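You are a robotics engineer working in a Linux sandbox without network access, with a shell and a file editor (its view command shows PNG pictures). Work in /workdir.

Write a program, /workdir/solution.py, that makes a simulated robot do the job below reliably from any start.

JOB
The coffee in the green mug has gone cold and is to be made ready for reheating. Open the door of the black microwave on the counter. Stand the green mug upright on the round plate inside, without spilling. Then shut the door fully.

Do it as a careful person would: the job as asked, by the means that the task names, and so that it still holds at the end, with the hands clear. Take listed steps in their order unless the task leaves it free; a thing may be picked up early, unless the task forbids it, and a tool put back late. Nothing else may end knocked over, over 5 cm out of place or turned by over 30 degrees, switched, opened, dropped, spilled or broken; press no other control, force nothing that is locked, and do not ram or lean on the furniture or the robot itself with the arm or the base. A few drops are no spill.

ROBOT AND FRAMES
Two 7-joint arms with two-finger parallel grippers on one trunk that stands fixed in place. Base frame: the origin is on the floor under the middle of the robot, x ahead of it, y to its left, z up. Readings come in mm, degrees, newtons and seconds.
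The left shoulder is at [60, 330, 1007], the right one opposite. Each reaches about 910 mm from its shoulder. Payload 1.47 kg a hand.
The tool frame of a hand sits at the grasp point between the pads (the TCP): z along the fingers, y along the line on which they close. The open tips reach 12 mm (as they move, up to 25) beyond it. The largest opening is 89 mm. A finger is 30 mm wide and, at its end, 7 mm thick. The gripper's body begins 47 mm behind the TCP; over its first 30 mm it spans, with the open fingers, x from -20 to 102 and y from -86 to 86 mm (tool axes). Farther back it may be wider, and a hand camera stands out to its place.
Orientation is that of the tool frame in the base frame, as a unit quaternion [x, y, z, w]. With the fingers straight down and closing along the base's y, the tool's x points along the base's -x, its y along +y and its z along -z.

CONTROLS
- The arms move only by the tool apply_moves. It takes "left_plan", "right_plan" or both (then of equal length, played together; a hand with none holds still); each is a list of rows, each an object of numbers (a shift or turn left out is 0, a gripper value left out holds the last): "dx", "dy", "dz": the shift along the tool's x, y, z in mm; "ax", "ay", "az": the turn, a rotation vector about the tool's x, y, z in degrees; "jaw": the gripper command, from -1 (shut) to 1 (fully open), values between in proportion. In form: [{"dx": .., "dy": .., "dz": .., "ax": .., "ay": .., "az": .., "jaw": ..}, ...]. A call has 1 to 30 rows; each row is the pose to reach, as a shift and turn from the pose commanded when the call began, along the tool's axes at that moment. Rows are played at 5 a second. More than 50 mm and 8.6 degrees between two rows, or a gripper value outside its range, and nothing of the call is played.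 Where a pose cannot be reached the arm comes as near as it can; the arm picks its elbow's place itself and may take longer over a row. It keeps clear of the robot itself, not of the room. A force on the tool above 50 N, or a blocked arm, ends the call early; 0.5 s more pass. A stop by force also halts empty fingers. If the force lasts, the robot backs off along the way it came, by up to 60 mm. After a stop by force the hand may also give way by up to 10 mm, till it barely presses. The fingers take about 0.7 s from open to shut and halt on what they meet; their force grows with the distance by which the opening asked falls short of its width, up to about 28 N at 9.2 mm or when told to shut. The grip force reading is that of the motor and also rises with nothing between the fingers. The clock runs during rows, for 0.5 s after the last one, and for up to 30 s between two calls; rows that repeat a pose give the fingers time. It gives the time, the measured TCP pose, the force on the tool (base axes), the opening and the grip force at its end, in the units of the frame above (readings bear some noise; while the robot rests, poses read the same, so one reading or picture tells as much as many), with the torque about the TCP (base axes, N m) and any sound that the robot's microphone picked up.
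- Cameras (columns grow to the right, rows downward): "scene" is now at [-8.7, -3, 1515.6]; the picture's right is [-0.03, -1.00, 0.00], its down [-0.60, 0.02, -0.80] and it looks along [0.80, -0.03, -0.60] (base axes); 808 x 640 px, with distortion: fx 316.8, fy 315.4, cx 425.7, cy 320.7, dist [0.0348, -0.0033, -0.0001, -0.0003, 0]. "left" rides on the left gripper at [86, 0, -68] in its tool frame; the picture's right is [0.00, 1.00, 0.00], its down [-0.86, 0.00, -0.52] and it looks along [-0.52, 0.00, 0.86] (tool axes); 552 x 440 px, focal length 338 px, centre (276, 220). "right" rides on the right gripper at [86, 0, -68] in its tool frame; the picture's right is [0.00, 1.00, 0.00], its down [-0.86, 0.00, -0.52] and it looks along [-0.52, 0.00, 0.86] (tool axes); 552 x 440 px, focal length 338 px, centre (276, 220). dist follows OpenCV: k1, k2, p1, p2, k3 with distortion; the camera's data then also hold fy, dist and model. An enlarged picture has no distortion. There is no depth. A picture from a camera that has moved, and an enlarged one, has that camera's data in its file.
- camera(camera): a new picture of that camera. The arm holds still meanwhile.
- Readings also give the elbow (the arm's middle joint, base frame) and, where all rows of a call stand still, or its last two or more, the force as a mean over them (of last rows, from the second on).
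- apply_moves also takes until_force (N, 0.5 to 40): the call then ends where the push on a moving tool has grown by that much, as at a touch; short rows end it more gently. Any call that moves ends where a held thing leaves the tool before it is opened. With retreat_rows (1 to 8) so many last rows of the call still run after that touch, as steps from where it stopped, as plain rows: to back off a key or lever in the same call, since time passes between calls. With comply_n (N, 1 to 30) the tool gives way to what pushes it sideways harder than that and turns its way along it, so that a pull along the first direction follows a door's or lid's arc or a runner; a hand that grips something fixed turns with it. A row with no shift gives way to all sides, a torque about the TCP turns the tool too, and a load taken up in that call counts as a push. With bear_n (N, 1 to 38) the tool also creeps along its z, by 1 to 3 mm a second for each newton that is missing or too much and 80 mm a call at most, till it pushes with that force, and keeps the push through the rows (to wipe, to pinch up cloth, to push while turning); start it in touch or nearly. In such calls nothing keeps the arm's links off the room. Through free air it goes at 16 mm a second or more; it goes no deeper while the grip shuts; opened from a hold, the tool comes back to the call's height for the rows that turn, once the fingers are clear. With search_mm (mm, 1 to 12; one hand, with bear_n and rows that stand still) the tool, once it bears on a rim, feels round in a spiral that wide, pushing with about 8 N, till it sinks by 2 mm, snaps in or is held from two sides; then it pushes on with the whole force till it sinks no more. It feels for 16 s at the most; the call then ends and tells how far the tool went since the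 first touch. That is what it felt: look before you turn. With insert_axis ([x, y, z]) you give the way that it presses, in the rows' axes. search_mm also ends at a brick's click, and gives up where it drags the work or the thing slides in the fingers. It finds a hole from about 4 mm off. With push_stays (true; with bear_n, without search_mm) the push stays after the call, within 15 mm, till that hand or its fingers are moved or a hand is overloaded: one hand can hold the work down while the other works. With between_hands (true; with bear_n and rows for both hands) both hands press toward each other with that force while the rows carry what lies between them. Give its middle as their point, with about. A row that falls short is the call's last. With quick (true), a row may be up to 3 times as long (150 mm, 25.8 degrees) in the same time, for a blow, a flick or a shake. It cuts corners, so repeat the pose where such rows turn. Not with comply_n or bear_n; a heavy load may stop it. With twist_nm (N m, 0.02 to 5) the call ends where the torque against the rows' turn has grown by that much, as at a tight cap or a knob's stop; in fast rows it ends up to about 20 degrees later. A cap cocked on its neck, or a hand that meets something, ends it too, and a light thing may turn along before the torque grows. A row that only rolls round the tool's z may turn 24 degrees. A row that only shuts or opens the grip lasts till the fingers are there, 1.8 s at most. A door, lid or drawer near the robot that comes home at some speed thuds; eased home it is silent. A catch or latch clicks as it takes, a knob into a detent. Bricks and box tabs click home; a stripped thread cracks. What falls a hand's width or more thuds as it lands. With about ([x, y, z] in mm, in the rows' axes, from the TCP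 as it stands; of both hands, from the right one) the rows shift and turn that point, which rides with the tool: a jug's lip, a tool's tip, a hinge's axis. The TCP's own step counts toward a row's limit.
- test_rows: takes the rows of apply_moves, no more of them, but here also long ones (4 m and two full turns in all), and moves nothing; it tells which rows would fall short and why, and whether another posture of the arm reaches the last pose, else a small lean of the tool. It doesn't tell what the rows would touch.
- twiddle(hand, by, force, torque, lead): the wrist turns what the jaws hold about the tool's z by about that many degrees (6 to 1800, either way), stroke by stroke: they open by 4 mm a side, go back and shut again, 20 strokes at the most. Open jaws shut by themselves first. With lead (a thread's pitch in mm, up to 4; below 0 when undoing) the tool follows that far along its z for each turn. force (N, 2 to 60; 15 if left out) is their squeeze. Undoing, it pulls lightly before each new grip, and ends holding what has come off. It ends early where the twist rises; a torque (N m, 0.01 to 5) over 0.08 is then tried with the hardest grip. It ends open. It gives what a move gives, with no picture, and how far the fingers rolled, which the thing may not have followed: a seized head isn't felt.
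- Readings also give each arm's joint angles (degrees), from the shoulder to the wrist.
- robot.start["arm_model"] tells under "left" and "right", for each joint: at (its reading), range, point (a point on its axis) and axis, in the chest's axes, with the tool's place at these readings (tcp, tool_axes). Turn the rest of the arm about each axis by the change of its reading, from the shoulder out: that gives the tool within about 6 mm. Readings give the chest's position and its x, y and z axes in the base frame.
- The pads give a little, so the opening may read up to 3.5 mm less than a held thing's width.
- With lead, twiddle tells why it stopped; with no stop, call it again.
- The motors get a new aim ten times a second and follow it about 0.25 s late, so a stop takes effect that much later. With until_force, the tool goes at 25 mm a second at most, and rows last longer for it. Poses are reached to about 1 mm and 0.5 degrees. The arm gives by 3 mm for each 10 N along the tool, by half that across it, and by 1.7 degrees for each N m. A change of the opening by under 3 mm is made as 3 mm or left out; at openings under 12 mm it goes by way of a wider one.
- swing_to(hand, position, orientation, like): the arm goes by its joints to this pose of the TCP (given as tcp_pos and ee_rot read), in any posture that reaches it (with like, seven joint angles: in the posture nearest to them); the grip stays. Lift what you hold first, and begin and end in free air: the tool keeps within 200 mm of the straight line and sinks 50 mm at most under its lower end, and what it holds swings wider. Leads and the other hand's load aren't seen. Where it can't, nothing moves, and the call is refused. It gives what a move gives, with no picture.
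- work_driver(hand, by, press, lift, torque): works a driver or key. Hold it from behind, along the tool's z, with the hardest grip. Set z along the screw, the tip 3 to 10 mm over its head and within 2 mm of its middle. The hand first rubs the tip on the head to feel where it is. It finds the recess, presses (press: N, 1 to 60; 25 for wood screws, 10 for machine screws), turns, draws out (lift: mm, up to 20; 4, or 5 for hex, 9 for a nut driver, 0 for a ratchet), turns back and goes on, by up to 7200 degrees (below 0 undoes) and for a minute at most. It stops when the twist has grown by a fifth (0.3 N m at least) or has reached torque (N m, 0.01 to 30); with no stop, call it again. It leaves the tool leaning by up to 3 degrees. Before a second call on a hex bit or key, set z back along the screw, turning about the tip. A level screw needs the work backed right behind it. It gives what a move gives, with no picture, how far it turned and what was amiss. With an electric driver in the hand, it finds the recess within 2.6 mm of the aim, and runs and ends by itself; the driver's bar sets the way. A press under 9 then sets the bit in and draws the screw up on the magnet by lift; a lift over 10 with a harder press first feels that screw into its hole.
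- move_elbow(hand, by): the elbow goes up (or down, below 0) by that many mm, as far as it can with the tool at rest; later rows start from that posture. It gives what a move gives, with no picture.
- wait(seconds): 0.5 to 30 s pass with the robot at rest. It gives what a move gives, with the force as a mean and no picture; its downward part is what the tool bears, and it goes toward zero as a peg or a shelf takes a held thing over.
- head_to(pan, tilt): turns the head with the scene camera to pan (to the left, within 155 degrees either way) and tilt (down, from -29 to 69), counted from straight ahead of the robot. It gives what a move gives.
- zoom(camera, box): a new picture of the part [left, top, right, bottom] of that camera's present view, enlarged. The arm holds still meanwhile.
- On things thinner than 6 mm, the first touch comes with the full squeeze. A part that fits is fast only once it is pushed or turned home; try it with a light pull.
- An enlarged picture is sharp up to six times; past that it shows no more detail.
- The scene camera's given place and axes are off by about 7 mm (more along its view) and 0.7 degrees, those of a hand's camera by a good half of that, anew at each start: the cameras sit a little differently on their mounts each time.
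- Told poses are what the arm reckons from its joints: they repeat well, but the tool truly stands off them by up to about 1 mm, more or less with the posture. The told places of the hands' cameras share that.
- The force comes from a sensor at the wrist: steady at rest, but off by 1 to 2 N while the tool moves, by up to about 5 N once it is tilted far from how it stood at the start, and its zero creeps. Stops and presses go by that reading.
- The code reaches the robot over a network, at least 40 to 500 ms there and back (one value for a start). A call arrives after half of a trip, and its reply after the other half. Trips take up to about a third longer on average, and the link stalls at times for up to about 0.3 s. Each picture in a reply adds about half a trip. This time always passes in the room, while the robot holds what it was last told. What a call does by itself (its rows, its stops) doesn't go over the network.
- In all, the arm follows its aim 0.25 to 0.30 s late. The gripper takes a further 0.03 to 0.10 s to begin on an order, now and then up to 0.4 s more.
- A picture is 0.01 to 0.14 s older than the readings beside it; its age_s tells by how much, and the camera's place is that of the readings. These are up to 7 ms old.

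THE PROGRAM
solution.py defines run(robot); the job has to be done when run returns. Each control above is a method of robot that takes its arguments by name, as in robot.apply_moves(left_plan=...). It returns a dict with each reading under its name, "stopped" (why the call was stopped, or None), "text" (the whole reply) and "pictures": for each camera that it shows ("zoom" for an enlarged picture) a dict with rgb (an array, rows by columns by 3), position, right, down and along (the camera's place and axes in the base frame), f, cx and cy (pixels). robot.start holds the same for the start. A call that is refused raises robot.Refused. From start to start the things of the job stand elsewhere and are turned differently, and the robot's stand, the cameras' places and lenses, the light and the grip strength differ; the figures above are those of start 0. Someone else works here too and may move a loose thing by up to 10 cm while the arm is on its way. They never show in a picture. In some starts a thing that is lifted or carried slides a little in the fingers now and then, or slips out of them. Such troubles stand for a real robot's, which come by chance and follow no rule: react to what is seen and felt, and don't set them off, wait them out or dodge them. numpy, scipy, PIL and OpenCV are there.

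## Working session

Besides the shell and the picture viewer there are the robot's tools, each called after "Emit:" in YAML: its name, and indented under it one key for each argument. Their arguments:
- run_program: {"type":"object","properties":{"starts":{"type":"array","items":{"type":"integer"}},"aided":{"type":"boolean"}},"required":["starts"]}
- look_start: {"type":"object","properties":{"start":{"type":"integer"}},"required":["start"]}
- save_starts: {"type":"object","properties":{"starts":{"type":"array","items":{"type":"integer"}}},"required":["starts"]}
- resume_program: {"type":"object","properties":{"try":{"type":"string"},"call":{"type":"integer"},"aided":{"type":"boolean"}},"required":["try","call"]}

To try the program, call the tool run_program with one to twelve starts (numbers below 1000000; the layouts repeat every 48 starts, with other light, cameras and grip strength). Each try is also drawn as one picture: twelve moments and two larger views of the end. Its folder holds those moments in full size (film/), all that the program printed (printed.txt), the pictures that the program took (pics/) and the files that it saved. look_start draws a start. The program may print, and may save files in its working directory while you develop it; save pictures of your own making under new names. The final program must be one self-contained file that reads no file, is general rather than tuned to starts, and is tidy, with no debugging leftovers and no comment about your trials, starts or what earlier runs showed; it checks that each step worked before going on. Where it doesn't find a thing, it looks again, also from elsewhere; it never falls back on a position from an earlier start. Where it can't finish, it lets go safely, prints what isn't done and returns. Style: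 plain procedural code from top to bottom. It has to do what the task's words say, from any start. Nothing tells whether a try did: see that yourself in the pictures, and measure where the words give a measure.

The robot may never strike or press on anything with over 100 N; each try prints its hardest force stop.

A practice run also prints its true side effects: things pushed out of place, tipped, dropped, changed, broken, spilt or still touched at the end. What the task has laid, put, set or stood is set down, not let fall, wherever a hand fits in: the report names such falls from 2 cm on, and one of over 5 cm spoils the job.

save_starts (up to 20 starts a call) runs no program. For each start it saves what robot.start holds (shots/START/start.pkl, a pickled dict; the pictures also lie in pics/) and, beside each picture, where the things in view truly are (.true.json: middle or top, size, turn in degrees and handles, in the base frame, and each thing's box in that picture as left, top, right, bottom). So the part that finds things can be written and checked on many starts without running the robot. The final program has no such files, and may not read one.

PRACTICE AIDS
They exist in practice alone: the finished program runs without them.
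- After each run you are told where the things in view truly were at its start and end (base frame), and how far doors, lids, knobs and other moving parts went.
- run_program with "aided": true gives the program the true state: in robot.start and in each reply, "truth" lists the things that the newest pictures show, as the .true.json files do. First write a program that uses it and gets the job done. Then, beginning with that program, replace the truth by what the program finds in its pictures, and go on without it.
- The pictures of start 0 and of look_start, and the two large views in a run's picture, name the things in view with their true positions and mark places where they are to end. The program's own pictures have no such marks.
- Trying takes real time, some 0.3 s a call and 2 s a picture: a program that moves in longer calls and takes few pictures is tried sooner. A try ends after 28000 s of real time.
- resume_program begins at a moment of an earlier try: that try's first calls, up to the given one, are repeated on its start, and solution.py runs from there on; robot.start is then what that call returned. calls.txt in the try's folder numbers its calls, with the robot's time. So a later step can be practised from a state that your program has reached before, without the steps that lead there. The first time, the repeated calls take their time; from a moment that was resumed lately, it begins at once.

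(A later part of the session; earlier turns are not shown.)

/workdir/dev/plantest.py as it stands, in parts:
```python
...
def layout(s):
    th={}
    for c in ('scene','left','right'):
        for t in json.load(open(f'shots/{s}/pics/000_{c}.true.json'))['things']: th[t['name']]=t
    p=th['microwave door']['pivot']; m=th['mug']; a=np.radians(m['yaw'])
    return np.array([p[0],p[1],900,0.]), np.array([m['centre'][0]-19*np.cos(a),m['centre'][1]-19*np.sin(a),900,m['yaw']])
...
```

View /workdir/runs/008_start2/film.png

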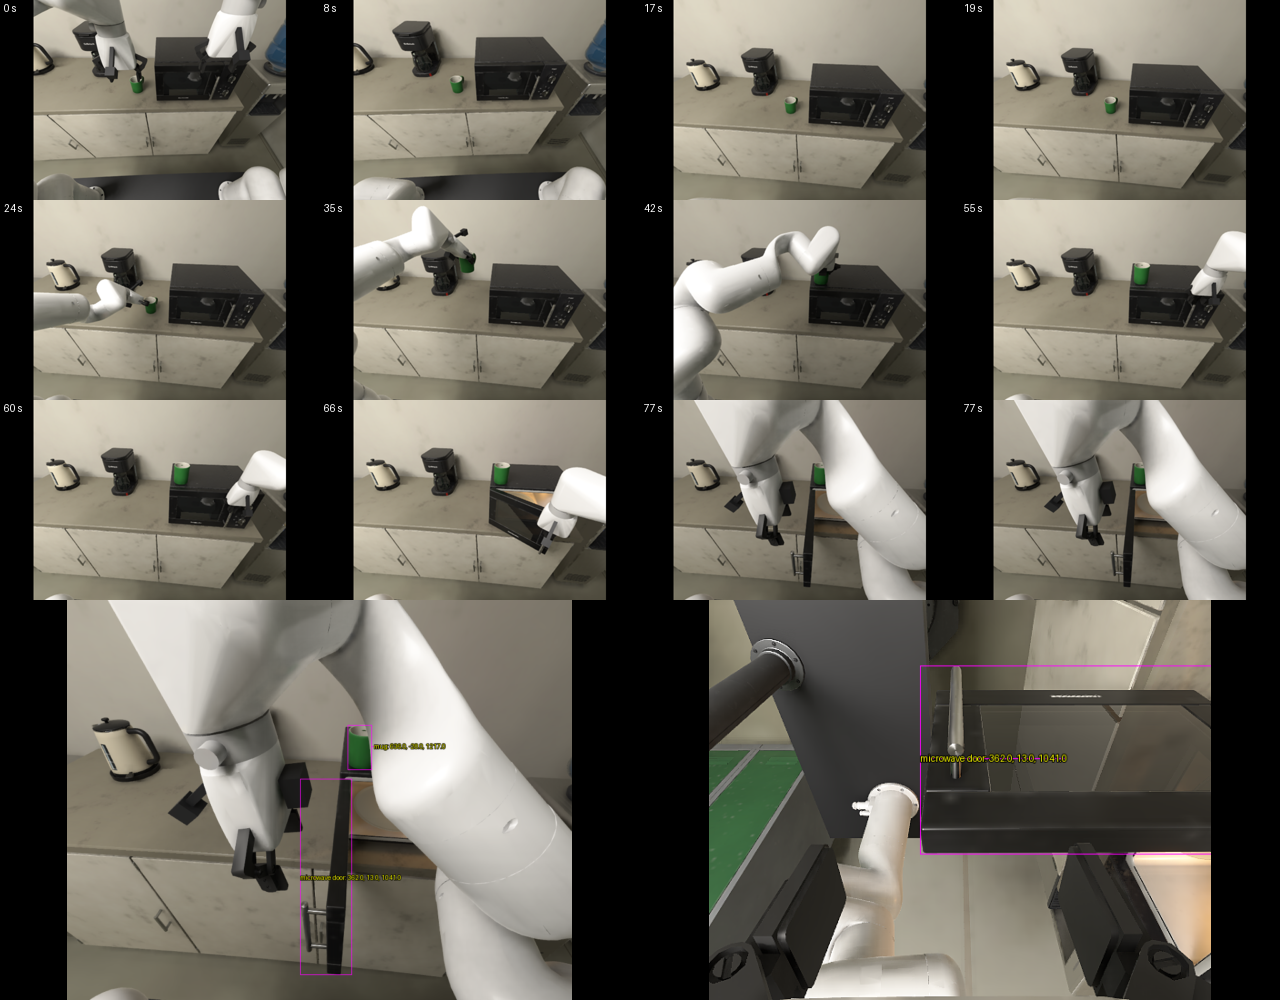

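```bash
cd /workdir; ls; wc -l dev/*.py; cat dev/p1_head.py dev/p2_move.py
```

```text
dev
pics
runs
shots
solution.py
start0
   54 dev/base.py
   17 dev/cam.py
   17 dev/e1.py
   35 dev/e2.py
   26 dev/e3.py
   27 dev/e4.py
   17 dev/grid.py
   28 dev/iktest.py
   22 dev/kin.py
   15 dev/mont.py
  103 dev/p1_head.py
   61 dev/p2_move.py
   61 dev/p3_aided.py
  168 dev/p4_plan.py
  200 dev/p5_main.py
   38 dev/plantest.py
   17 dev/table.py
  906 total
"""Put the green mug into the microwave and shut the door.

The open door would stand between the mug and the oven, so the left hand first
stands the mug on top of the microwave, handle turned away. The right hand then
opens the door, takes the mug down onto the plate and shuts the door.

Lengths are in mm, angles in degrees. A hand pose is [x, y, z, heading, pitch],
with the jaws always closing level. The mug's pose is [x, y, z, heading of its
handle] at the middle of its foot. The oven's pose is [x, y, z, heading] at the
point of the counter under the door's hinge; its x points in, its y to the left.
"""
import cv2
import numpy as np
from scipy import ndimage, optimize
from scipy.spatial.transform import Rotation

# The mug.
MUG_RADIUS, MUG_HEIGHT, MUG_REACH = 39.0, 95.0, 77.0

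# The microwave, in its own frame.
OVEN_DEPTH, OVEN_WIDTH, OVEN_FOOT, OVEN_TOP = 355.0, 462.0, 13.0, 270.0
DOOR_WIDTH, DOOR_THICKNESS = 345.0, 30.0
BAR_X, BAR_Y, BAR_LOW, BAR_HIGH, BAR_RADIUS = -38.0, -317.0, 55.0, 227.0, 6.5
CAVITY_LEFT, CAVITY_RIGHT, CAVITY_FLOOR, CAVITY_ROOF = -23.0, -339.0, 37.0, 245.0
PLATE, PLATE_RADIUS, PLATE_RIM = np.array([179.0, -181.0, 52.0]), 98.0, 56.0

# The open hand as capsules in tool axes: two ends and a radius.
HAND_CAPSULES = [((86, 0, -82), (98, 0, -88), 19), ((82, 0, -98), (35, 0, -128), 8), ((0, 0, -150), (0, 0, -200), 43)]
for side in (-1, 1):
    HAND_CAPSULES += [((4, 28 * side, -72), (0, 16 * side, -135), 31),
                      ((0, 58 * side, -42), (0, 78 * side, -73), 13),
                      ((0, 54 * side, -6), (0, 54 * side, -32), 7),
                      ((11, 48 * side, 8), (11, 49 * side, -32), 4.5),
                      ((-11, 48 * side, 8), (-11, 49 * side, -32), 4.5)]

PARK = {"left": np.array([300.0, 540.0, 1270.0, 0.0, 65.0]), "right": np.array([300.0, -540.0, 1270.0, 90.0, 90.0])}
UP = np.array([0.0, 0.0, 1.0, 0.0, 0.0])
STAND_OFF = 100.0       # from where a hand comes straight at the mug
CARRY_HEIGHT = 40.0     # of the mug's foot over what it crosses
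DOOR_OPEN = 90.0
SIDE_STIFFNESS = 5.0    # of the arm, N per mm across the tool

# The map of the counter, in the oven's frame.
MAP_ORIGIN, MAP_CELL, MAP_SHAPE, CLUTTER_HEIGHT = np.array([-200.0, -100.0]), 5.0, (160, 260), 330.0


class Failed(Exception):
    """A step that could not be done."""


# ---------------------------------------------------------------- geometry

def wrap(angle):
    return (angle + 180.0) % 360.0 - 180.0


def turn_z(angle):
    c, s = np.cos(np.radians(angle)), np.sin(np.radians(angle))
    return np.array([[c, -s, 0.0], [s, c, 0.0], [0.0, 0.0, 1.0]])


def to_base(frame, points):
    """Points given in the frame of the oven or the mug, in base axes."""
    return np.asarray(points, float) @ turn_z(frame[3]).T + frame[:3]


def to_frame(frame, points):
    return (np.asarray(points, float) - frame[:3]) @ turn_z(frame[3])


def door_frame(oven, angle):
    return oven - [0, 0, 0, angle]


def tool_axes(pose):
    c, s = np.cos(np.radians(pose[4])), np.sin(np.radians(pose[4]))
    return turn_z(pose[3]) @ np.array([[s, 0.0, c], [0.0, -1.0, 0.0], [c, 0.0, -s]])


def backed_off(pose, distance):
    return pose - np.r_[distance * tool_axes(pose)[:, 2], 0, 0]


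def steps(start, waypoints, step, turn):
    """Poses along straight legs, at most so many mm and degrees apart."""
    poses = []
    for end in waypoints:
        change = end - start
        count = int(np.ceil(max(np.linalg.norm(change[:3]) / step, np.linalg.norm(change[3:]) / turn, 1)))
        poses += [start + change * k / count for k in range(1, count + 1)]
        start = end
    return poses


def capsule_balls(a, b, radius):
    a, b = np.array(a, float), np.array(b, float)
    count = 2 + int(np.linalg.norm(b - a) / max(radius, 12))
    return np.column_stack([np.linspace(a, b, count), np.full(count, radius)])


HAND_BALLS = np.vstack([capsule_balls(*capsule) for capsule in HAND_CAPSULES])


# ---------------------------------------------------------------- moving

def note(job, reply):
    """Take in the readings of a reply."""
    job["now"].update(reply)
    for hand in ("left", "right"):
        axes = Rotation.from_quat(job["now"][hand + "_ee_rot"]).as_matrix()
        heading = np.degrees(np.arctan2(axes[0, 1], -axes[1, 1]))
        ahead = turn_z(heading)[:, 0]
        pitch = np.degrees(np.arctan2(-axes[2, 2], axes[:, 2] @ ahead))
        before = job["pose"][hand][3]
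        job["pose"][hand] = np.r_[job["now"][hand + "_tcp_pos"], before + wrap(heading - before), pitch]
    return reply


def force(job, hand):
    return np.array(job["now"][hand + "_ft_force"])


def move(job, hand, waypoints, step=40.0, turn=8.0, **options):
    """Move along straight legs. Returns why the move was stopped, or None."""
    poses = steps(job["pose"][hand], waypoints, step, turn)
    while poses:
        start = job["pose"][hand]
        axes = Rotation.from_quat(job["now"][hand + "_ee_rot"]).as_matrix()
        rows = []
        while poses and len(rows) < 30 and abs(poses[0][3] - start[3]) < 160:
            pose = poses.pop(0)
            shift = axes.T @ (pose[:3] - start[:3])
            spin = Rotation.from_matrix(axes.T @ tool_axes(pose)).as_rotvec(degrees=True)
            rows.append(dict(zip(("dx", "dy", "dz", "ax", "ay", "az"), np.r_[shift, spin].tolist())))
        reply = note(job, job["robot"].apply_moves(**{hand + "_plan": rows}, **options))
        if reply["stopped"]:
            return reply["stopped"]
        miss = job["pose"][hand] - pose
        if np.linalg.norm(miss[:3]) > 15 or np.abs(miss[3:]).max() > 5:
            return "the arm fell short"
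    return None


def travel(job, hand, waypoints, step=40.0, turn=8.0):
    """A move through free air, which nothing may stop."""
    stopped = move(job, hand, waypoints, step, turn)
    if stopped:
        raise Failed(f"the {hand} hand did not get through ({stopped})")


def set_jaws(job, hand, command):
    """Open or shut the fingers. Returns their opening."""
    note(job, job["robot"].apply_moves(**{hand + "_plan": [{"jaw": command}]}))
    return job["now"][hand + "_grip_width"]


def park(job, hand):
    """Up and out to the side, clear of the counter and of the head's view."""
    pose, goal = job["pose"][hand], PARK[hand]
    high = pose + max(goal[2] - pose[2], 0) * UP
    back = np.r_[(high[:2] + goal[:2]) / 2, goal[2], (high[3:] + goal[3:]) / 2]
    travel(job, hand, [high, back, goal])
```

```bash
cd /workdir; cat dev/p3_aided.py dev/p4_plan.py
```

```text
# ---------------------------------------------------------------- seeing (truth)
import pickle
LOG = []
def shoot(job, camera, tag, box=None):
    r = job["robot"]
    reply = r.camera(camera=camera) if box is None else r.zoom(camera=camera, box=box)
    t = reply.get("truth"); t = t["things"] if isinstance(t, dict) else t
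    job["truth"] = {x["name"]: x for x in t}
    LOG.append(dict(tag=tag, camera=camera, truth=job["truth"], pose={k: v.copy() for k, v in job["pose"].items()}, oven=job.get("oven"),
                    now={k: v for k, v in job["now"].items() if k not in ("pictures", "arm_model", "truth", "text")}))
    pickle.dump(LOG, open("log.pkl", "wb"))
    return list(reply["pictures"].values())[0]

def true_mug(job):
    m = job["truth"].get("mug")
    if m is None or m["tilt"] > 10: return None
    a = np.radians(m["yaw"])
    return np.array([m["centre"][0] - 19 * np.cos(a), m["centre"][1] - 19 * np.sin(a), m["foot_top_z"][0], m["yaw"]])

def zoom_at(job, c, P, half, tag):
    d = np.array(P) - c['position']; z = d @ c['along']; u = c['cx'] + c['f'] * (d @ c['right']) / z; v = c['cy'] + c['f'] * (d @ c['down']) / z
    w = half * c['f'] / z
    return shoot(job, 'scene', tag, [int(max(u - w, 0)), int(max(v - w * .79, 0)), int(min(u + w, 807)), int(min(v + w * .79, 639))])

def calibrate_camera(job, hand):
    shoot(job, hand, "calib")

def survey(job):
    note(job, job["robot"].head_to(pan=5, tilt=38))
    c = shoot(job, "scene", "survey")
    p = job["truth"]["microwave door"]["pivot"]
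    job["oven"] = np.array([p[0], p[1], 900, 0.]); job["edge"] = -55
    occ = np.zeros(MAP_SHAPE, bool)
    for x0, y0, x1, y1 in ((262, 335, 570, 510), (300, 770, 570, 1000)):
        occ[(x0 + 200) // 5:(x1 + 200) // 5, (y0 + 100) // 5:(y1 + 100) // 5] = 1
    job["clutter"] = ndimage.distance_transform_edt(~occ) * 5
    zoom_at(job, c, to_base(job["oven"], (80, -220, 140)), 370, "oven_zoom")

def spot_mug(job):
    shoot(job, "scene", "spot")
    return true_mug(job)

def see_mug(job, hand, guess, tag="mug"):
    shoot(job, hand, tag)
    return true_mug(job)

def see_oven(job):
    shoot(job, "right", "oven")

def see_door(job, angle):
    shoot(job, "right", "door")
    return job["truth"]["microwave door"]["now"]

def see_cavity(job):
    shoot(job, "right", "cavity")

def dbg(job, hand, what):
    n = job["now"]
    print(what, 't', n['t'], np.round(job["pose"][hand]).astype(int).tolist(), 'F', n[hand + '_ft_force'], 'w', n[hand + '_grip_width'], 'q', np.round(n[hand + '_joint angles']).astype(int).tolist(), [l for l in n['text'].split('\n')[19:] if not l.startswith(('head', 'chest'))])


# ---------------------------------------------------------------- planning

def arm_forward(job, hand, joints):
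    """The TCP, the tool's axes, and a point and an axis for each joint."""
    model = job["now"]["arm_model"][hand]
    turn, shift = np.array(job["now"]["chest axes"]).T, np.array(job["now"]["chest position"])
    axes, points = np.array(model["axis"]), np.array(model["point"])
    spins = Rotation.from_rotvec(axes * (joints - model["at"])[:, None], degrees=True).as_matrix()
    for k in range(7):
        point = turn @ points[k] + shift
        axes[k], turn = turn @ axes[k], turn @ spins[k]
        points[k], shift = point, point - turn @ points[k]
    return turn @ model["tcp"] + shift, turn @ np.array(model["tool_axes"]).T, points, axes


def arm_follow(job, hand, joints, pose):
    """The joints and the links' balls after a short step to a pose, by the least joint motion; None if out of reach."""
    goal = tool_axes(pose)
    for _ in range(6):
        tcp, turn, points, axes = arm_forward(job, hand, joints)
        error = np.r_[(pose[:3] - tcp) / 1000, Rotation.from_matrix(goal @ turn.T).as_rotvec()]
        if np.abs(error).max() < 0.002:
            break
        jacobian = np.vstack([np.cross(axes, tcp - points).T / 1000, axes.T])
        joints = joints + np.degrees(jacobian.T @ np.linalg.solve(jacobian @ jacobian.T + 1e-5 * np.eye(6), error))
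    else:
        return None
    low, high = np.array(job["now"]["arm_model"][hand]["range"]).T
    shoulder, elbow, wrist, knuckle = points[0], points[3], points[5], tcp - 247 * turn[:, 2]
    if min((joints - low).min(), (high - joints).min()) < 10 or np.linalg.norm(wrist - shoulder) > 635:
        return None
    bend = wrist + axes[4] * ((elbow - wrist) @ axes[4]) * 0.6
    links = [(shoulder, elbow, 70), (elbow, bend, 65), (bend, wrist, 55), (wrist, knuckle, 50),
             (wrist - 30 * axes[5], wrist + 30 * axes[5], 50)]
    return joints, np.vstack([capsule_balls(*link) for link in links])


def box_distance(points, low, high):
    beyond = np.maximum(np.array(low) - points, points - np.array(high))
    return np.linalg.norm(np.maximum(beyond, 0), axis=1) + np.minimum(beyond.max(axis=1), 0)


def clutter_distance(job, points):
    """The distance to the other things that stand on the counter."""
    local = to_frame(job["oven"], points)
    cells = (local[:, :2] - MAP_ORIGIN) / MAP_CELL
    level = ndimage.map_coordinates(job["clutter"], cells.T, order=1, mode="nearest")
    return np.hypot(level, np.maximum(local[:, 2] - CLUTTER_HEIGHT, 0))


def clearance(job, balls, mug=None):
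    """The least gap between the balls and the counter, the shut oven, the clutter and, if given, the mug."""
    local = to_frame(job["oven"], balls[:, :3])
    gaps = [box_distance(local, (job["edge"], -3000, -900), (3000, 3000, 0)),
            box_distance(local, (0, -OVEN_WIDTH, 0), (OVEN_DEPTH, 1, OVEN_TOP)),
            box_distance(local, (BAR_X - BAR_RADIUS, -OVEN_WIDTH, 0), (0, BAR_Y + BAR_RADIUS, BAR_HIGH)),
            clutter_distance(job, balls[:, :3])]
    if mug is not None:
        gaps.append(box_distance(to_frame(mug, balls[:, :3]), (-MUG_RADIUS, -MUG_RADIUS, 0), (MUG_REACH, MUG_RADIUS, MUG_HEIGHT)))
    return (np.min(gaps, axis=0) - balls[:, 3]).min()


def hand_balls(pose):
    return np.column_stack([HAND_BALLS[:, :3] @ tool_axes(pose).T + pose[:3], HAND_BALLS[:, 3]])


def rehearse(job, hand, joints, start, waypoints, gap, mug=None):
    """The joints at the end of a path; None if the arm would fall short or come too near to anything."""
    for pose in steps(start, waypoints, 35, 8):
        if clearance(job, hand_balls(pose), mug) < gap:
            return None
        arm = arm_follow(job, hand, joints, pose)
        if arm is None or clearance(job, arm[1], mug) < 15:
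            return None
        joints = arm[0]
    return joints


def route(job, hand, goal, mug):
    """Waypoints through free air from where the hand is to the goal, with the joints at the end; or None."""
    start, joints = job["pose"][hand], np.array(job["now"][hand + "_joint angles"])
    for rise in (60, 150):
        way = [goal + rise * UP, goal]
        if start[2] < way[0][2]:
            way.insert(0, start + (way[0][2] - start[2]) * UP)
        end = rehearse(job, hand, joints, start, way, 8, mug)
        if end is not None:
            return way, end
    return None


def grip_pose(mug, heading, pitch, height):
    """The pose that has the mug's wall between the pads, with the palm just clear of it."""
    short = np.interp(pitch, [15, 25, 45, 60], [5, 6, 4, 0])
    return np.r_[mug[:3] + turn_z(heading) @ [-short, 0, height], heading, pitch]


def grip_fits(handle, heading, pitch, spare=0):
    """Whether the mug's handle is clear of the fingers and the palm."""
    off = abs(wrap(handle - heading))
    return off <= 47 + spare or (pitch >= 55 and off >= 135 - spare)


def grip_options(job, mug):
    """The left hand's grips on the mug that have room, the best first."""
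    options = []
    for pitch in (25, 35, 45, 55, 70, 85):
        for heading in wrap(mug[3] + np.array([0, 180])[:, None] + [-45, -35, -24, -12, 0, 12, 24, 35, 45]).flat:
            if abs(heading) <= 125 and grip_fits(mug[3], heading, pitch):
                pose = grip_pose(mug, heading, pitch, np.interp(pitch, [25, 45, 60, 85], [67, 69, 68, 63]))
                gap = min(clearance(job, hand_balls(backed_off(pose, back))) for back in (0, 50, STAND_OFF))
                askew = abs(np.sin(np.radians(mug[3] - heading)))
                if gap >= 3:
                    options.append((30 * askew + 0.1 * abs(heading + 15) - 2 * min(gap, 25) + 0.1 * abs(pitch - 45), pose))
    return [pose for _, pose in sorted(options, key=lambda option: option[0])]


def carry_way(job, grip, mug, place):
    """The held mug's way from where it stands to above its new place, and the hand's pose when it is set down."""
    end = grip_pose(place, grip[3] + place[3] - mug[3], grip[4], grip[2] - mug[2])
    high = max(grip[2], end[2]) + CARRY_HEIGHT
    out = grip + np.r_[turn_z(job["oven"][3]) @ [0, 1, 0], 0, 0] * max(0, 90 - to_frame(job["oven"], mug[:3])[1])
    return [grip + CARRY_HEIGHT * UP, out + (high - grip[2]) * UP, end + (high - end[2]) * UP], end


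def top_places(job):
    """Poses for the mug on the oven from which the right hand can take it."""
    return [np.r_[to_base(job["oven"], (x, y, OVEN_TOP)), job["oven"][3] + handle]
            for handle in (15, 0, 30, -15, 45, 60) for x, y in ((95, -90), (82, -55))]


def counter_places(job, mug):
    """Free poses for the mug near the counter's front, those with the handle most turned away first."""
    spots = [to_base(job["oven"], (job["edge"] + 85, y, 0)) for y in range(180, 500, 40)]
    spots = [spot for spot in spots if clutter_distance(job, spot[None])[0] > 130]
    spots.sort(key=lambda spot: np.linalg.norm(spot - job["now"]["chest position"] - [0, 300, 0]))
    return [np.r_[spot, handle] for handle in (0, 30, -30, 60, -60, 90, -90, wrap(mug[3])) for spot in spots[:1]]


def plan_transfer(job, mug):
    """A grip and a place for the left hand: on the oven if it can be done at once, else on the counter for a new grip."""
    grips, lifted = grip_options(job, mug), {}
    for places in [top_places(job)] + [[place] for place in counter_places(job, mug)]:
        for index, grip in enumerate(grips):
            for place in places:
                heading = wrap(grip[3] + place[3] - mug[3])
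                place = np.r_[place[:3], mug[3] + heading - grip[3]]
                way, end = carry_way(job, grip, mug, place)
                if abs(heading) > 130 or not all(within_reach(job, "left", pose) for pose in [grip] + way):
                    continue
                if index not in lifted:
                    front = backed_off(grip, STAND_OFF)
                    coming = route(job, "left", front, mug)
                    lifted[index] = coming and (coming[0], rehearse(job, "left", coming[1], front, [grip], 3))
                if not lifted[index] or lifted[index][1] is None:
                    break
                if rehearse(job, "left", lifted[index][1], grip, way + [end, backed_off(end, STAND_OFF)], 3) is not None:
                    return lifted[index][0], grip, place
    return None


def within_reach(job, hand, pose):
    """A quick test of the wrist's distance from the shoulder."""
    shoulder = np.array(job["now"]["chest position"]) + job["now"]["arm_model"][hand]["point"][0]
    x, y, z = (pose[:3] - shoulder) @ tool_axes(pose)
    return np.hypot(np.hypot(x, y) - 76, z - 247) < 630
```

```bash
cd /workdir; cat dev/p5_main.py dev/plantest.py dev/cam.py
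```

```text
# ---------------------------------------------------------------- the mug

def holds_mug(job, hand):
    return 70 < job["now"][hand + "_grip_width"] < 83


def take_mug(job, hand, mug, grip):
    """From the stand-off, come at the mug and grip it. Returns the mug's pose as gripped, or None with the hand backed off."""
    height = grip[2] - mug[2]
    for back in (55, 0):
        seen = see_mug(job, hand, mug)
        if seen is None or np.linalg.norm(seen[:2] - mug[:2]) > 15 or not grip_fits(seen[3], grip[3], grip[4], 8):
            break
        mug = np.r_[seen[:2], mug[2], mug[3] + wrap(seen[3] - mug[3])]
        grip = grip_pose(mug, grip[3], grip[4], height)
        way = [backed_off(grip, back + 45), backed_off(grip, back)]
        if move(job, hand, way, 10, until_force=7) and np.linalg.norm(job["pose"][hand][:3] - grip[:3]) > 6:
            break
    else:
        set_jaws(job, hand, -1)
        dbg(job, hand, "gripped")
        if holds_mug(job, hand):
            return mug
        set_jaws(job, hand, 1)
    travel(job, hand, [backed_off(grip, STAND_OFF)], 20)
    return None


def carry(job, hand, waypoints, height):
    """Carry the mug, gripped at that height over its foot. Returns the grip's height now, or None if the mug is gone."""
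    stopped = move(job, hand, waypoints, 20, 5)
    dbg(job, hand, "carried")
    if not holds_mug(job, hand):
        return None
    if stopped:
        raise Failed(f"the mug could not be carried on ({stopped})")
    pose = job["pose"][hand]
    seen = see_mug(job, hand, np.r_[pose[:3] - [0, 0, height], pose[3]], "held")
    return height if seen is None else pose[2] - seen[2]


def set_down(job, hand, level, height):
    """Lower the mug until the surface at that level bears it, and let go."""
    pose = job["pose"][hand]
    move(job, hand, [np.r_[pose[:2], level + height - 10, pose[3:]]], 3, until_force=4)
    dbg(job, hand, "down")
    set_jaws(job, hand, 1)


def look_from_above(job, mug):
    """Bring the left hand's camera over the mug. Returns the mug's pose as seen from there, or None."""
    for back, heading, pitch in ((170, -10, 50), (190, -35, 45), (190, 15, 45), (220, -20, 35)):
        found = route(job, "left", backed_off(grip_pose(mug, heading, pitch, 60), back), mug)
        if found:
            travel(job, "left", found[0][:-2] + found[0][-1:])
            return see_mug(job, "left", mug, "above")
    return None


def stage_mug(job):
    """With the left hand, stand the mug on top of the oven. Returns its pose there."""
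    for _ in range(8):
        park(job, "left")
        mug = spot_mug(job)
        if mug is not None:
            mug = look_from_above(job, mug)
        plan = None if mug is None else plan_transfer(job, mug)
        if plan is None:
            continue
        coming, grip, place = plan
        print("plan", np.round(mug), np.round(grip), np.round(place))
        travel(job, "left", coming)
        mug = take_mug(job, "left", mug, grip)
        if mug is None:
            continue
        height = job["pose"]["left"][2] - mug[2]
        way, end = carry_way(job, job["pose"]["left"], mug, place)
        for leg in way:
            height = carry(job, "left", [leg], height)
            if height is None:
                break
        else:
            set_down(job, "left", place[2], height)
            travel(job, "left", [backed_off(job["pose"]["left"], STAND_OFF)], 20)
            mug = see_mug(job, "left", place, "placed")
            if mug is not None and mug[2] > job["oven"][2] + OVEN_TOP / 2:
                park(job, "left")
                return mug
            continue
        travel(job, "left", [job["pose"]["left"] + 50 * UP])
        set_jaws(job, "left", 1)
    raise Failed("the mug could not be fetched")


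def oven_pose(job, x, y, z, heading, pitch):
    return np.r_[to_base(job["oven"], (x, y, z)), job["oven"][3] + heading, pitch]


def load_mug(job, mug):
    """With the right hand, take the mug from the top of the oven and stand it on the plate."""
    oven = job["oven"]
    heading = oven[3] + np.clip(wrap(mug[3] - oven[3]), 18, 35)
    grip = grip_pose(mug, heading, 15, 28)
    travel(job, "right", [oven_pose(job, -90, -170, 390, 20, 55), backed_off(grip, STAND_OFF) + 30 * UP, backed_off(grip, STAND_OFF)])
    dbg(job, "right", "front")
    mug = take_mug(job, "right", mug, grip)
    height = job["pose"]["right"][2] - mug[2]
    height = carry(job, "right", [job["pose"]["right"] + 30 * UP], height)
    height = carry(job, "right", [oven_pose(job, -75, PLATE[1], OVEN_TOP + height + 30, 0, 15)], height)
    height = carry(job, "right", [oven_pose(job, -75, PLATE[1], 100, 0, 15)], height)
    height = carry(job, "right", [oven_pose(job, PLATE[0] - 5, PLATE[1], 100, 0, 15)], height)
    set_down(job, "right", oven[2] + PLATE[2], height)
    pose = job["pose"]["right"]
    travel(job, "right", [oven_pose(job, 20, PLATE[1], pose[2] - oven[2] + 5, 0, 15)], 15)
    print("inside", see_mug(job, "right", np.r_[to_base(oven, PLATE), oven[3]], "inside"))
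    travel(job, "right", [oven_pose(job, -75, PLATE[1], 100, 0, 15)])
    see_cavity(job)
    travel(job, "right", [oven_pose(job, -75, PLATE[1], 300, 0, 25), oven_pose(job, -90, -170, 390, 20, 55)])


# ---------------------------------------------------------------- the door

def bar_pose(job, angle, height=BAR_HIGH - 22, out=0.0):
    """The right hand's pose over the top of the door's bar, with the door at that angle."""
    door = door_frame(job["oven"], angle)
    return np.r_[to_base(door, (BAR_X - out, BAR_Y, height)), door[3] + 180, 100]


def grip_bar(job, angle):
    set_jaws(job, "right", 0.1)
    travel(job, "right", [bar_pose(job, angle, 380, 20), bar_pose(job, angle, 300, 15)])
    angle = see_door(job, angle)
    travel(job, "right", [bar_pose(job, angle, 260)])
    zero = force(job, "right")
    move(job, "right", [bar_pose(job, angle)], 10, until_force=8)
    set_jaws(job, "right", -1)
    dbg(job, "right", "bar")
    return angle, zero


def swing_door(job, start, end, zero):
    for angle in np.linspace(start, end, 7)[1:]:
        stopped = move(job, "right", [bar_pose(job, a) for a in np.linspace(start, angle, 5)[1:]], 25)
        start = angle
    dbg(job, "right", "swung")


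def leave_bar(job, angle):
    set_jaws(job, "right", 0.1)
    travel(job, "right", [bar_pose(job, angle, 300, 15)], 20)
    print("door", see_door(job, angle))
    set_jaws(job, "right", 1)
    travel(job, "right", [bar_pose(job, angle, 380, 20)])


def open_door(job):
    angle, zero = grip_bar(job, 0)
    pulls = []
    for k in range(1, 9):
        move(job, "right", [job["pose"]["right"] + [-2, 0, 0, 0, 0]], 2)
        pulls.append((round(job["oven"][0] - 38 - job["pose"]["right"][0], 1), job["now"]["right_ft_force"][0]))
        if pulls[-1][0] > 10: break
    print("pull", pulls)
    swing_door(job, 3, DOOR_OPEN, zero)
    leave_bar(job, DOOR_OPEN)


def shut_door(job):
    angle, zero = grip_bar(job, DOOR_OPEN)
    swing_door(job, angle, 3, zero)
    pulls = []
    for k in range(1, 16):
        move(job, "right", [job["pose"]["right"] + [2, -0.2, 0, 0, 0]], 2)
        pulls.append((round(job["oven"][0] - 38 - job["pose"]["right"][0], 1), job["now"]["right_ft_force"][0], job["now"]["text"].split("\n")[21:]))
        if pulls[-1][1] < -25: break
    print("push", pulls)
    leave_bar(job, 0)


def run(robot):
    job = {"robot": robot, "now": {}, "pose": {"left": np.r_[0, 0, 0, -180.0, 90], "right": np.r_[0, 0, 0, 180.0, 90]}}
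    note(job, robot.start)
    try:
        for hand in ("right", "left"):
            park(job, hand)
            calibrate_camera(job, hand)
            dbg(job, hand, "park")
        survey(job)
        travel(job, "right", [oven_pose(job, -130, -290, 390, 170, 100)])
        see_oven(job)
        dbg(job, "right", "look")
        park(job, "right")
        mug = stage_mug(job)
        open_door(job)
        load_mug(job, mug)
        shut_door(job)
        park(job, "right")
        shoot(job, "scene", "end")
    except Failed as reason:
        print("Not done:", reason)
import sys, time, json, pickle
src=open("dev/p1_head.py").read()+open("dev/p4_plan.py").read()
exec(src)
np.set_printoptions(precision=0,suppress=True,linewidth=170)
def layout(s):
    th={}
    for c in ('scene','left','right'):
        for t in json.load(open(f'shots/{s}/pics/000_{c}.true.json'))['things']: th[t['name']]=t
    p=th['microwave door']['pivot']; m=th['mug']; a=np.radians(m['yaw'])
    return np.array([p[0],p[1],900,0.]), np.array([m['centre'][0]-19*np.cos(a),m['centre'][1]-19*np.sin(a),900,m['yaw']])
def mkjob(s):
    st=pickle.load(open(f'shots/{s}/start.pkl','rb')); oven,mug=layout(s)
    occ=np.zeros((160,260),bool)
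    def cell(x,y): return int((x+200)/5),int((y+100)/5)
    for x0,y0,x1,y1 in ((262,335,570,510),(300,770,570,1000)):
        a,b=cell(x0,y0),cell(x1,y1); occ[a[0]:b[0],a[1]:b[1]]=1
    job=dict(now=st,oven=oven,edge=-55,clutter=ndimage.distance_transform_edt(~occ)*5,pose={'left':np.r_[st['left_tcp_pos'],-180,90],'right':np.r_[st['right_tcp_pos'],180,90]})
    return job,mug
def move(job,h,way,check=True):
    q=np.array(job['now'][h+'_joint angles']); worst=1e9
    for p in steps(job['pose'][h],way,35,8):
        a=arm_follow(job,h,q,p)
        if a is None: print('FAIL',h,p,q); return False
        q=a[0]; worst=min(worst,clearance(job,a[1]))
    job['now'][h+'_joint angles']=q; job['pose'][h]=way[-1]; return worst
if __name__=='__main__':
  for s in map(int,sys.argv[1:]):
    job,mug=mkjob(s); p=job['pose']['left']
    move(job,'left',[np.r_[300,p[1]+100,1270,-150,90],np.r_[300,540,1270,-30,90],PARK['left']])
    qp=job['now']['left_joint angles']; o=f'{s} rel {mug-job["oven"]} '
    for it in range(4):
        t=time.time(); pl=plan_transfer(job,mug); t=time.time()-t
        if pl is None: o+=f' NONE {t:.1f}s'; break
        way,grip,place=pl
        o+=f' | g {grip[3:]} gap {clearance(job,hand_balls(grip)):.0f} -> {(place-job["oven"])} az {grip[3]+place[3]-mug[3]:.0f} {t:.1f}s'
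        if place[2]>1000: break
        mug=place.copy(); mug[3]=wrap(mug[3])
    print(o, qp if s<3 else '',flush=True)
import numpy as np, cv2, json
def load(path):
    path=path.replace('.png','').replace('.json','')
    c=json.load(open(path+'.json')); c={k:(np.array(v) if isinstance(v,list) else v) for k,v in c.items()}
    c['rgb']=cv2.imread(path+'.png')[:,:,::-1].copy(); return c
def ray(c,u,v):
    x=(u-c['cx'])/c['f']; y=(v-c['cy'])/c.get('fy',c['f'])
    if 'dist' in c: x,y=cv2.undistortPoints(np.array([[[x,y]]],float),np.eye(3),c['dist'])[0,0]
    return c['along']+x*c['right']+y*c['down']
def hit(c,u,v,ax,val):
    d=ray(c,u,v); return c['position']+d*(val-c['position'][ax])/d[ax]
def proj(c,P):
    d=np.atleast_2d(P)-c['position']; z=d@c['along']; x=d@c['right']/z; y=d@c['down']/z
    if 'dist' in c:
        k1,k2,p1,p2,k3=c['dist']; r=x*x+y*y; g=1+k1*r+k2*r*r+k3*r**3
        x,y=x*g+2*p1*x*y+p2*(r+2*x*x),y*g+p1*(r+2*y*y)+2*p2*x*y
    return np.column_stack([c['cx']+c['f']*x,c['cy']+c.get('fy',c['f'])*y])
```

View /workdir/runs/008_start2/film.png

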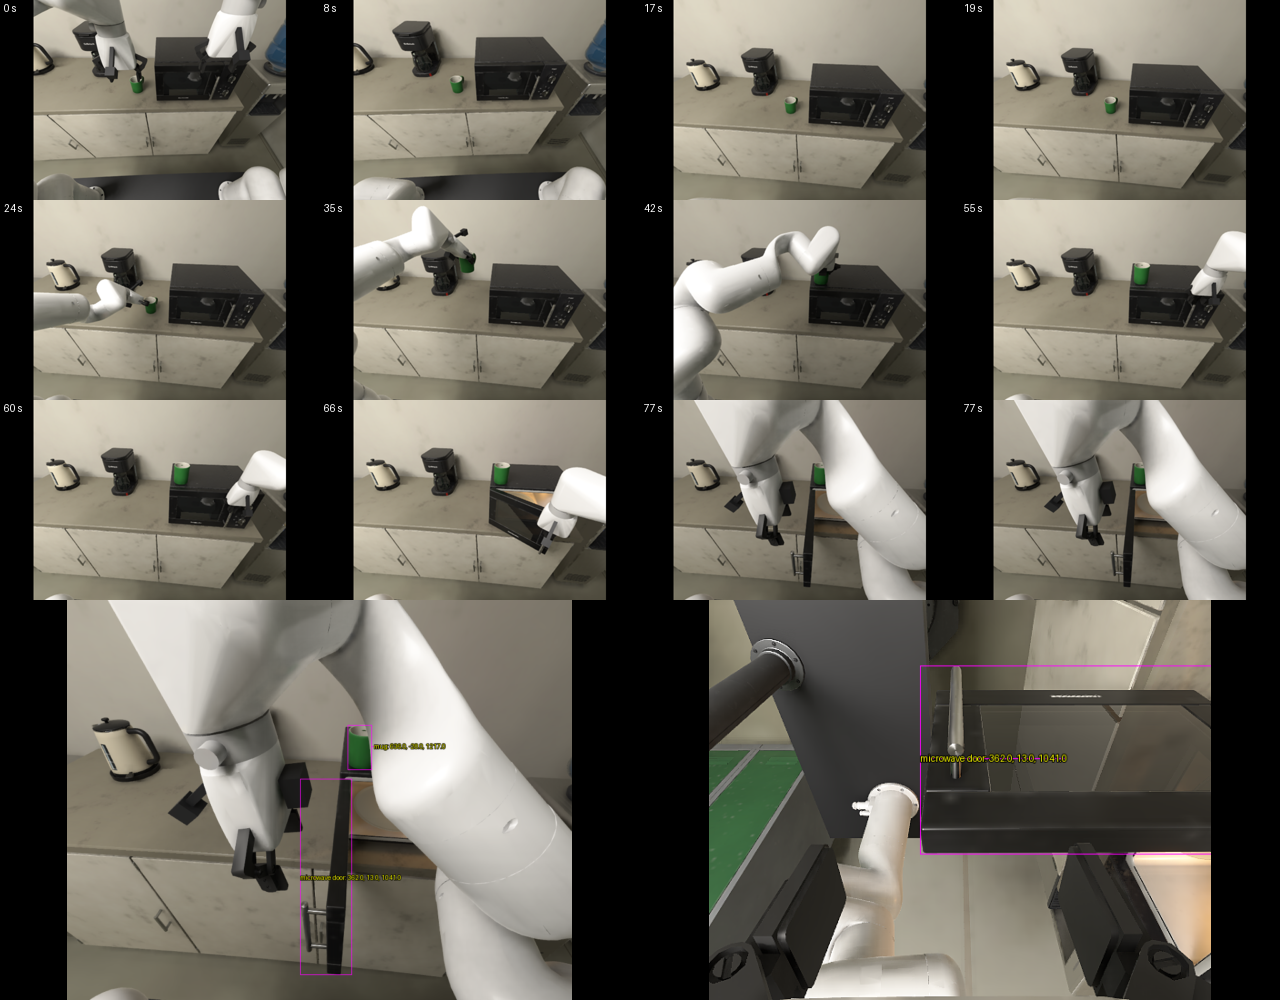

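```bash
cd /workdir; cat runs/008_start2/printed.txt; tail -5 runs/008_start2/calls.txt | cut -c1-600; OMP_NUM_THREADS=1 python3 - <<'E'
exec(open('dev/plantest.py').read().split("if __name__")[0])
for s in range(48):
    o,m=layout(s); print(s,o[:2],np.r_[(m-o)[:2],m[3]])
E
```

```text
park t 3.2 [300, -540, 1270, 90, 90] F [0.3, 0.1, -0.2] w 88.9 q [45, -35, -43, 80, -28, 124, -99] []
park t 9.7 [300, 540, 1271, 0, 65] F [-0.1, 0.1, 0.8] w 88.9 q [-2, -42, -26, 103, -6, 92, -26] []
look t 14.1 [404, -261, 1289, 170, 100] F [0.0, -0.6, -0.1] w 88.9 q [73, -24, -35, 80, -23, 112, -140] []
plan [655. 164. 900. -30.] [651. 166. 969. -30.  45.] [ 616.  -27. 1170.    0.]
gripped t 30.7 [651, 167, 969, -30, 45] F [-0.8, 0.3, 0.8] w 77.2 q [30, 9, -12, 121, 64, 11, -70] ["left joints allow a turn about the tool's z of: [110.0, -250.0]"]
carried t 31.8 [650, 167, 1009, -30, 45] F [-0.1, -0.2, -3.4] w 77.2 q [32, 5, -15, 121, 49, 14, -57] []
carried t 35.5 [651, 167, 1279, -30, 45] F [-0.4, -0.3, -3.6] w 77.2 q [28, 0, -17, 85, 17, 52, -24] []
carried t 38.2 [612, -27, 1279, 0, 45] F [-0.4, -0.5, -3.4] w 77.2 q [50, 16, -12, 63, -26, 66, 43] []
down t 42.1 [611, -28, 1239, 0, 45] F [-0.3, -0.6, -1.9] w 77.2 q [51, 13, -12, 74, -29, 59, 47] ["stopped in row 16 (left hand): the force on the tool changed by as much as was asked; the commanded pose now lies on the row's line, as far along as the tool got"]
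bar t 58.6 [496, -289, 1105, 180, 100] F [0.5, -1.1, 0.1] w 12.0 q [77, -32, -53, 112, -30, 80, -150] ["right joints allow a turn about the tool's z of: [350.0, -50.0]"]
pull [(np.float64(0.5), 3.8), (np.float64(1.0), 10.1), (np.float64(1.4), 15.7), (np.float64(2.5), 19.0), (np.float64(6.1), 10.5), (np.float64(13.2), -2.5)]
swung t 71.7 [217, 65, 1105, 90, 100] F [5.6, -1.8, -3.9] w 12.0 q [58, -2, 12, 95, -3, 96, -20] []
door 89.7
Not done: the right hand did not get through (the arm fell short)
51 73.1 s apply_moves
52 74.7 s apply_moves
53 74.8 s camera
54 76.0 s apply_moves
55 77.2 s apply_moves
0 [634. -22.] [156. 321.  -2.]
1 [684.  28.] [ 93. 356. 105.]
2 [534.  28.] [121. 136. -30.]
3 [584.  78.] [ 47. 228.  12.]
4 [534. 128.] [121. 302.   1.]
5 [684.  28.] [125.  78. -41.]
6 [534.  78.] [ 47. 283. 151.]
7 [534.  78.] [22. 85. 55.]
8 [534. 128.] [   9.   96. -127.]
9 [584.  28.] [  52.  204. -136.]
10 [584.  28.] [ 27. 380. -91.]
11 [534.  78.] [ 60. 220. 122.]
12 [584.  28.] [ 98. 162. 108.]
13 [534.  78.] [ 148.  219. -157.]
14 [534.  28.] [107. 299.  18.]
15 [534.  78.] [124. 144. -83.]
16 [584. 128.] [   1.  524. -110.]
17 [534.  78.] [129. 229.  31.]
18 [534. 128.] [  16.  287. -100.]
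19 [584. 128.] [143. 106. 101.]
20 [534. 128.] [119.  98. 155.]
21 [534.  78.] [113. 119. 123.]
22 [534.  78.] [112. 208.  86.]
23 [534. 128.] [ 18. 435. -46.]
24 [534.  28.] [171. 219.  75.]
25 [534.  78.] [-27. 122.  -3.]
26 [534.  78.] [ -1. 144. -88.]
27 [534.  78.] [101. 521.  81.]
28 [534.  78.] [  50.   76. -152.]
29 [534.  78.] [  55.  191. -144.]
30 [534.  78.] [169. 144. 166.]
31 [534. 128.] [  58.  201. -163.]
32 [584. 128.] [116. 129. 120.]
33 [534.  78.] [157. 253.  91.]
34 [534. 128.] [106. 283.  21.]
35 [534.  78.] [ 76. 135. 159.]
36 [534.  78.] [169. 379. 155.]
37 [584.  78.] [ 19.  52. 122.]
38 [534.  78.] [ 104.  218. -158.]
39 [534.  28.] [101. 256. -91.]
40 [534.  78.] [ 82. 190. -73.]
41 [634.  78.] [  40.  154. -114.]
42 [634.  78.] [46. 57.  9.]
43 [584. 128.] [  25.   86. -116.]
44 [534.  28.] [156. 275. 139.]
45 [534.  28.] [ 83. 287.  38.]
46 [584. 128.] [155. 201. 177.]
47 [584.  28.] [  56.  303. -179.]
```

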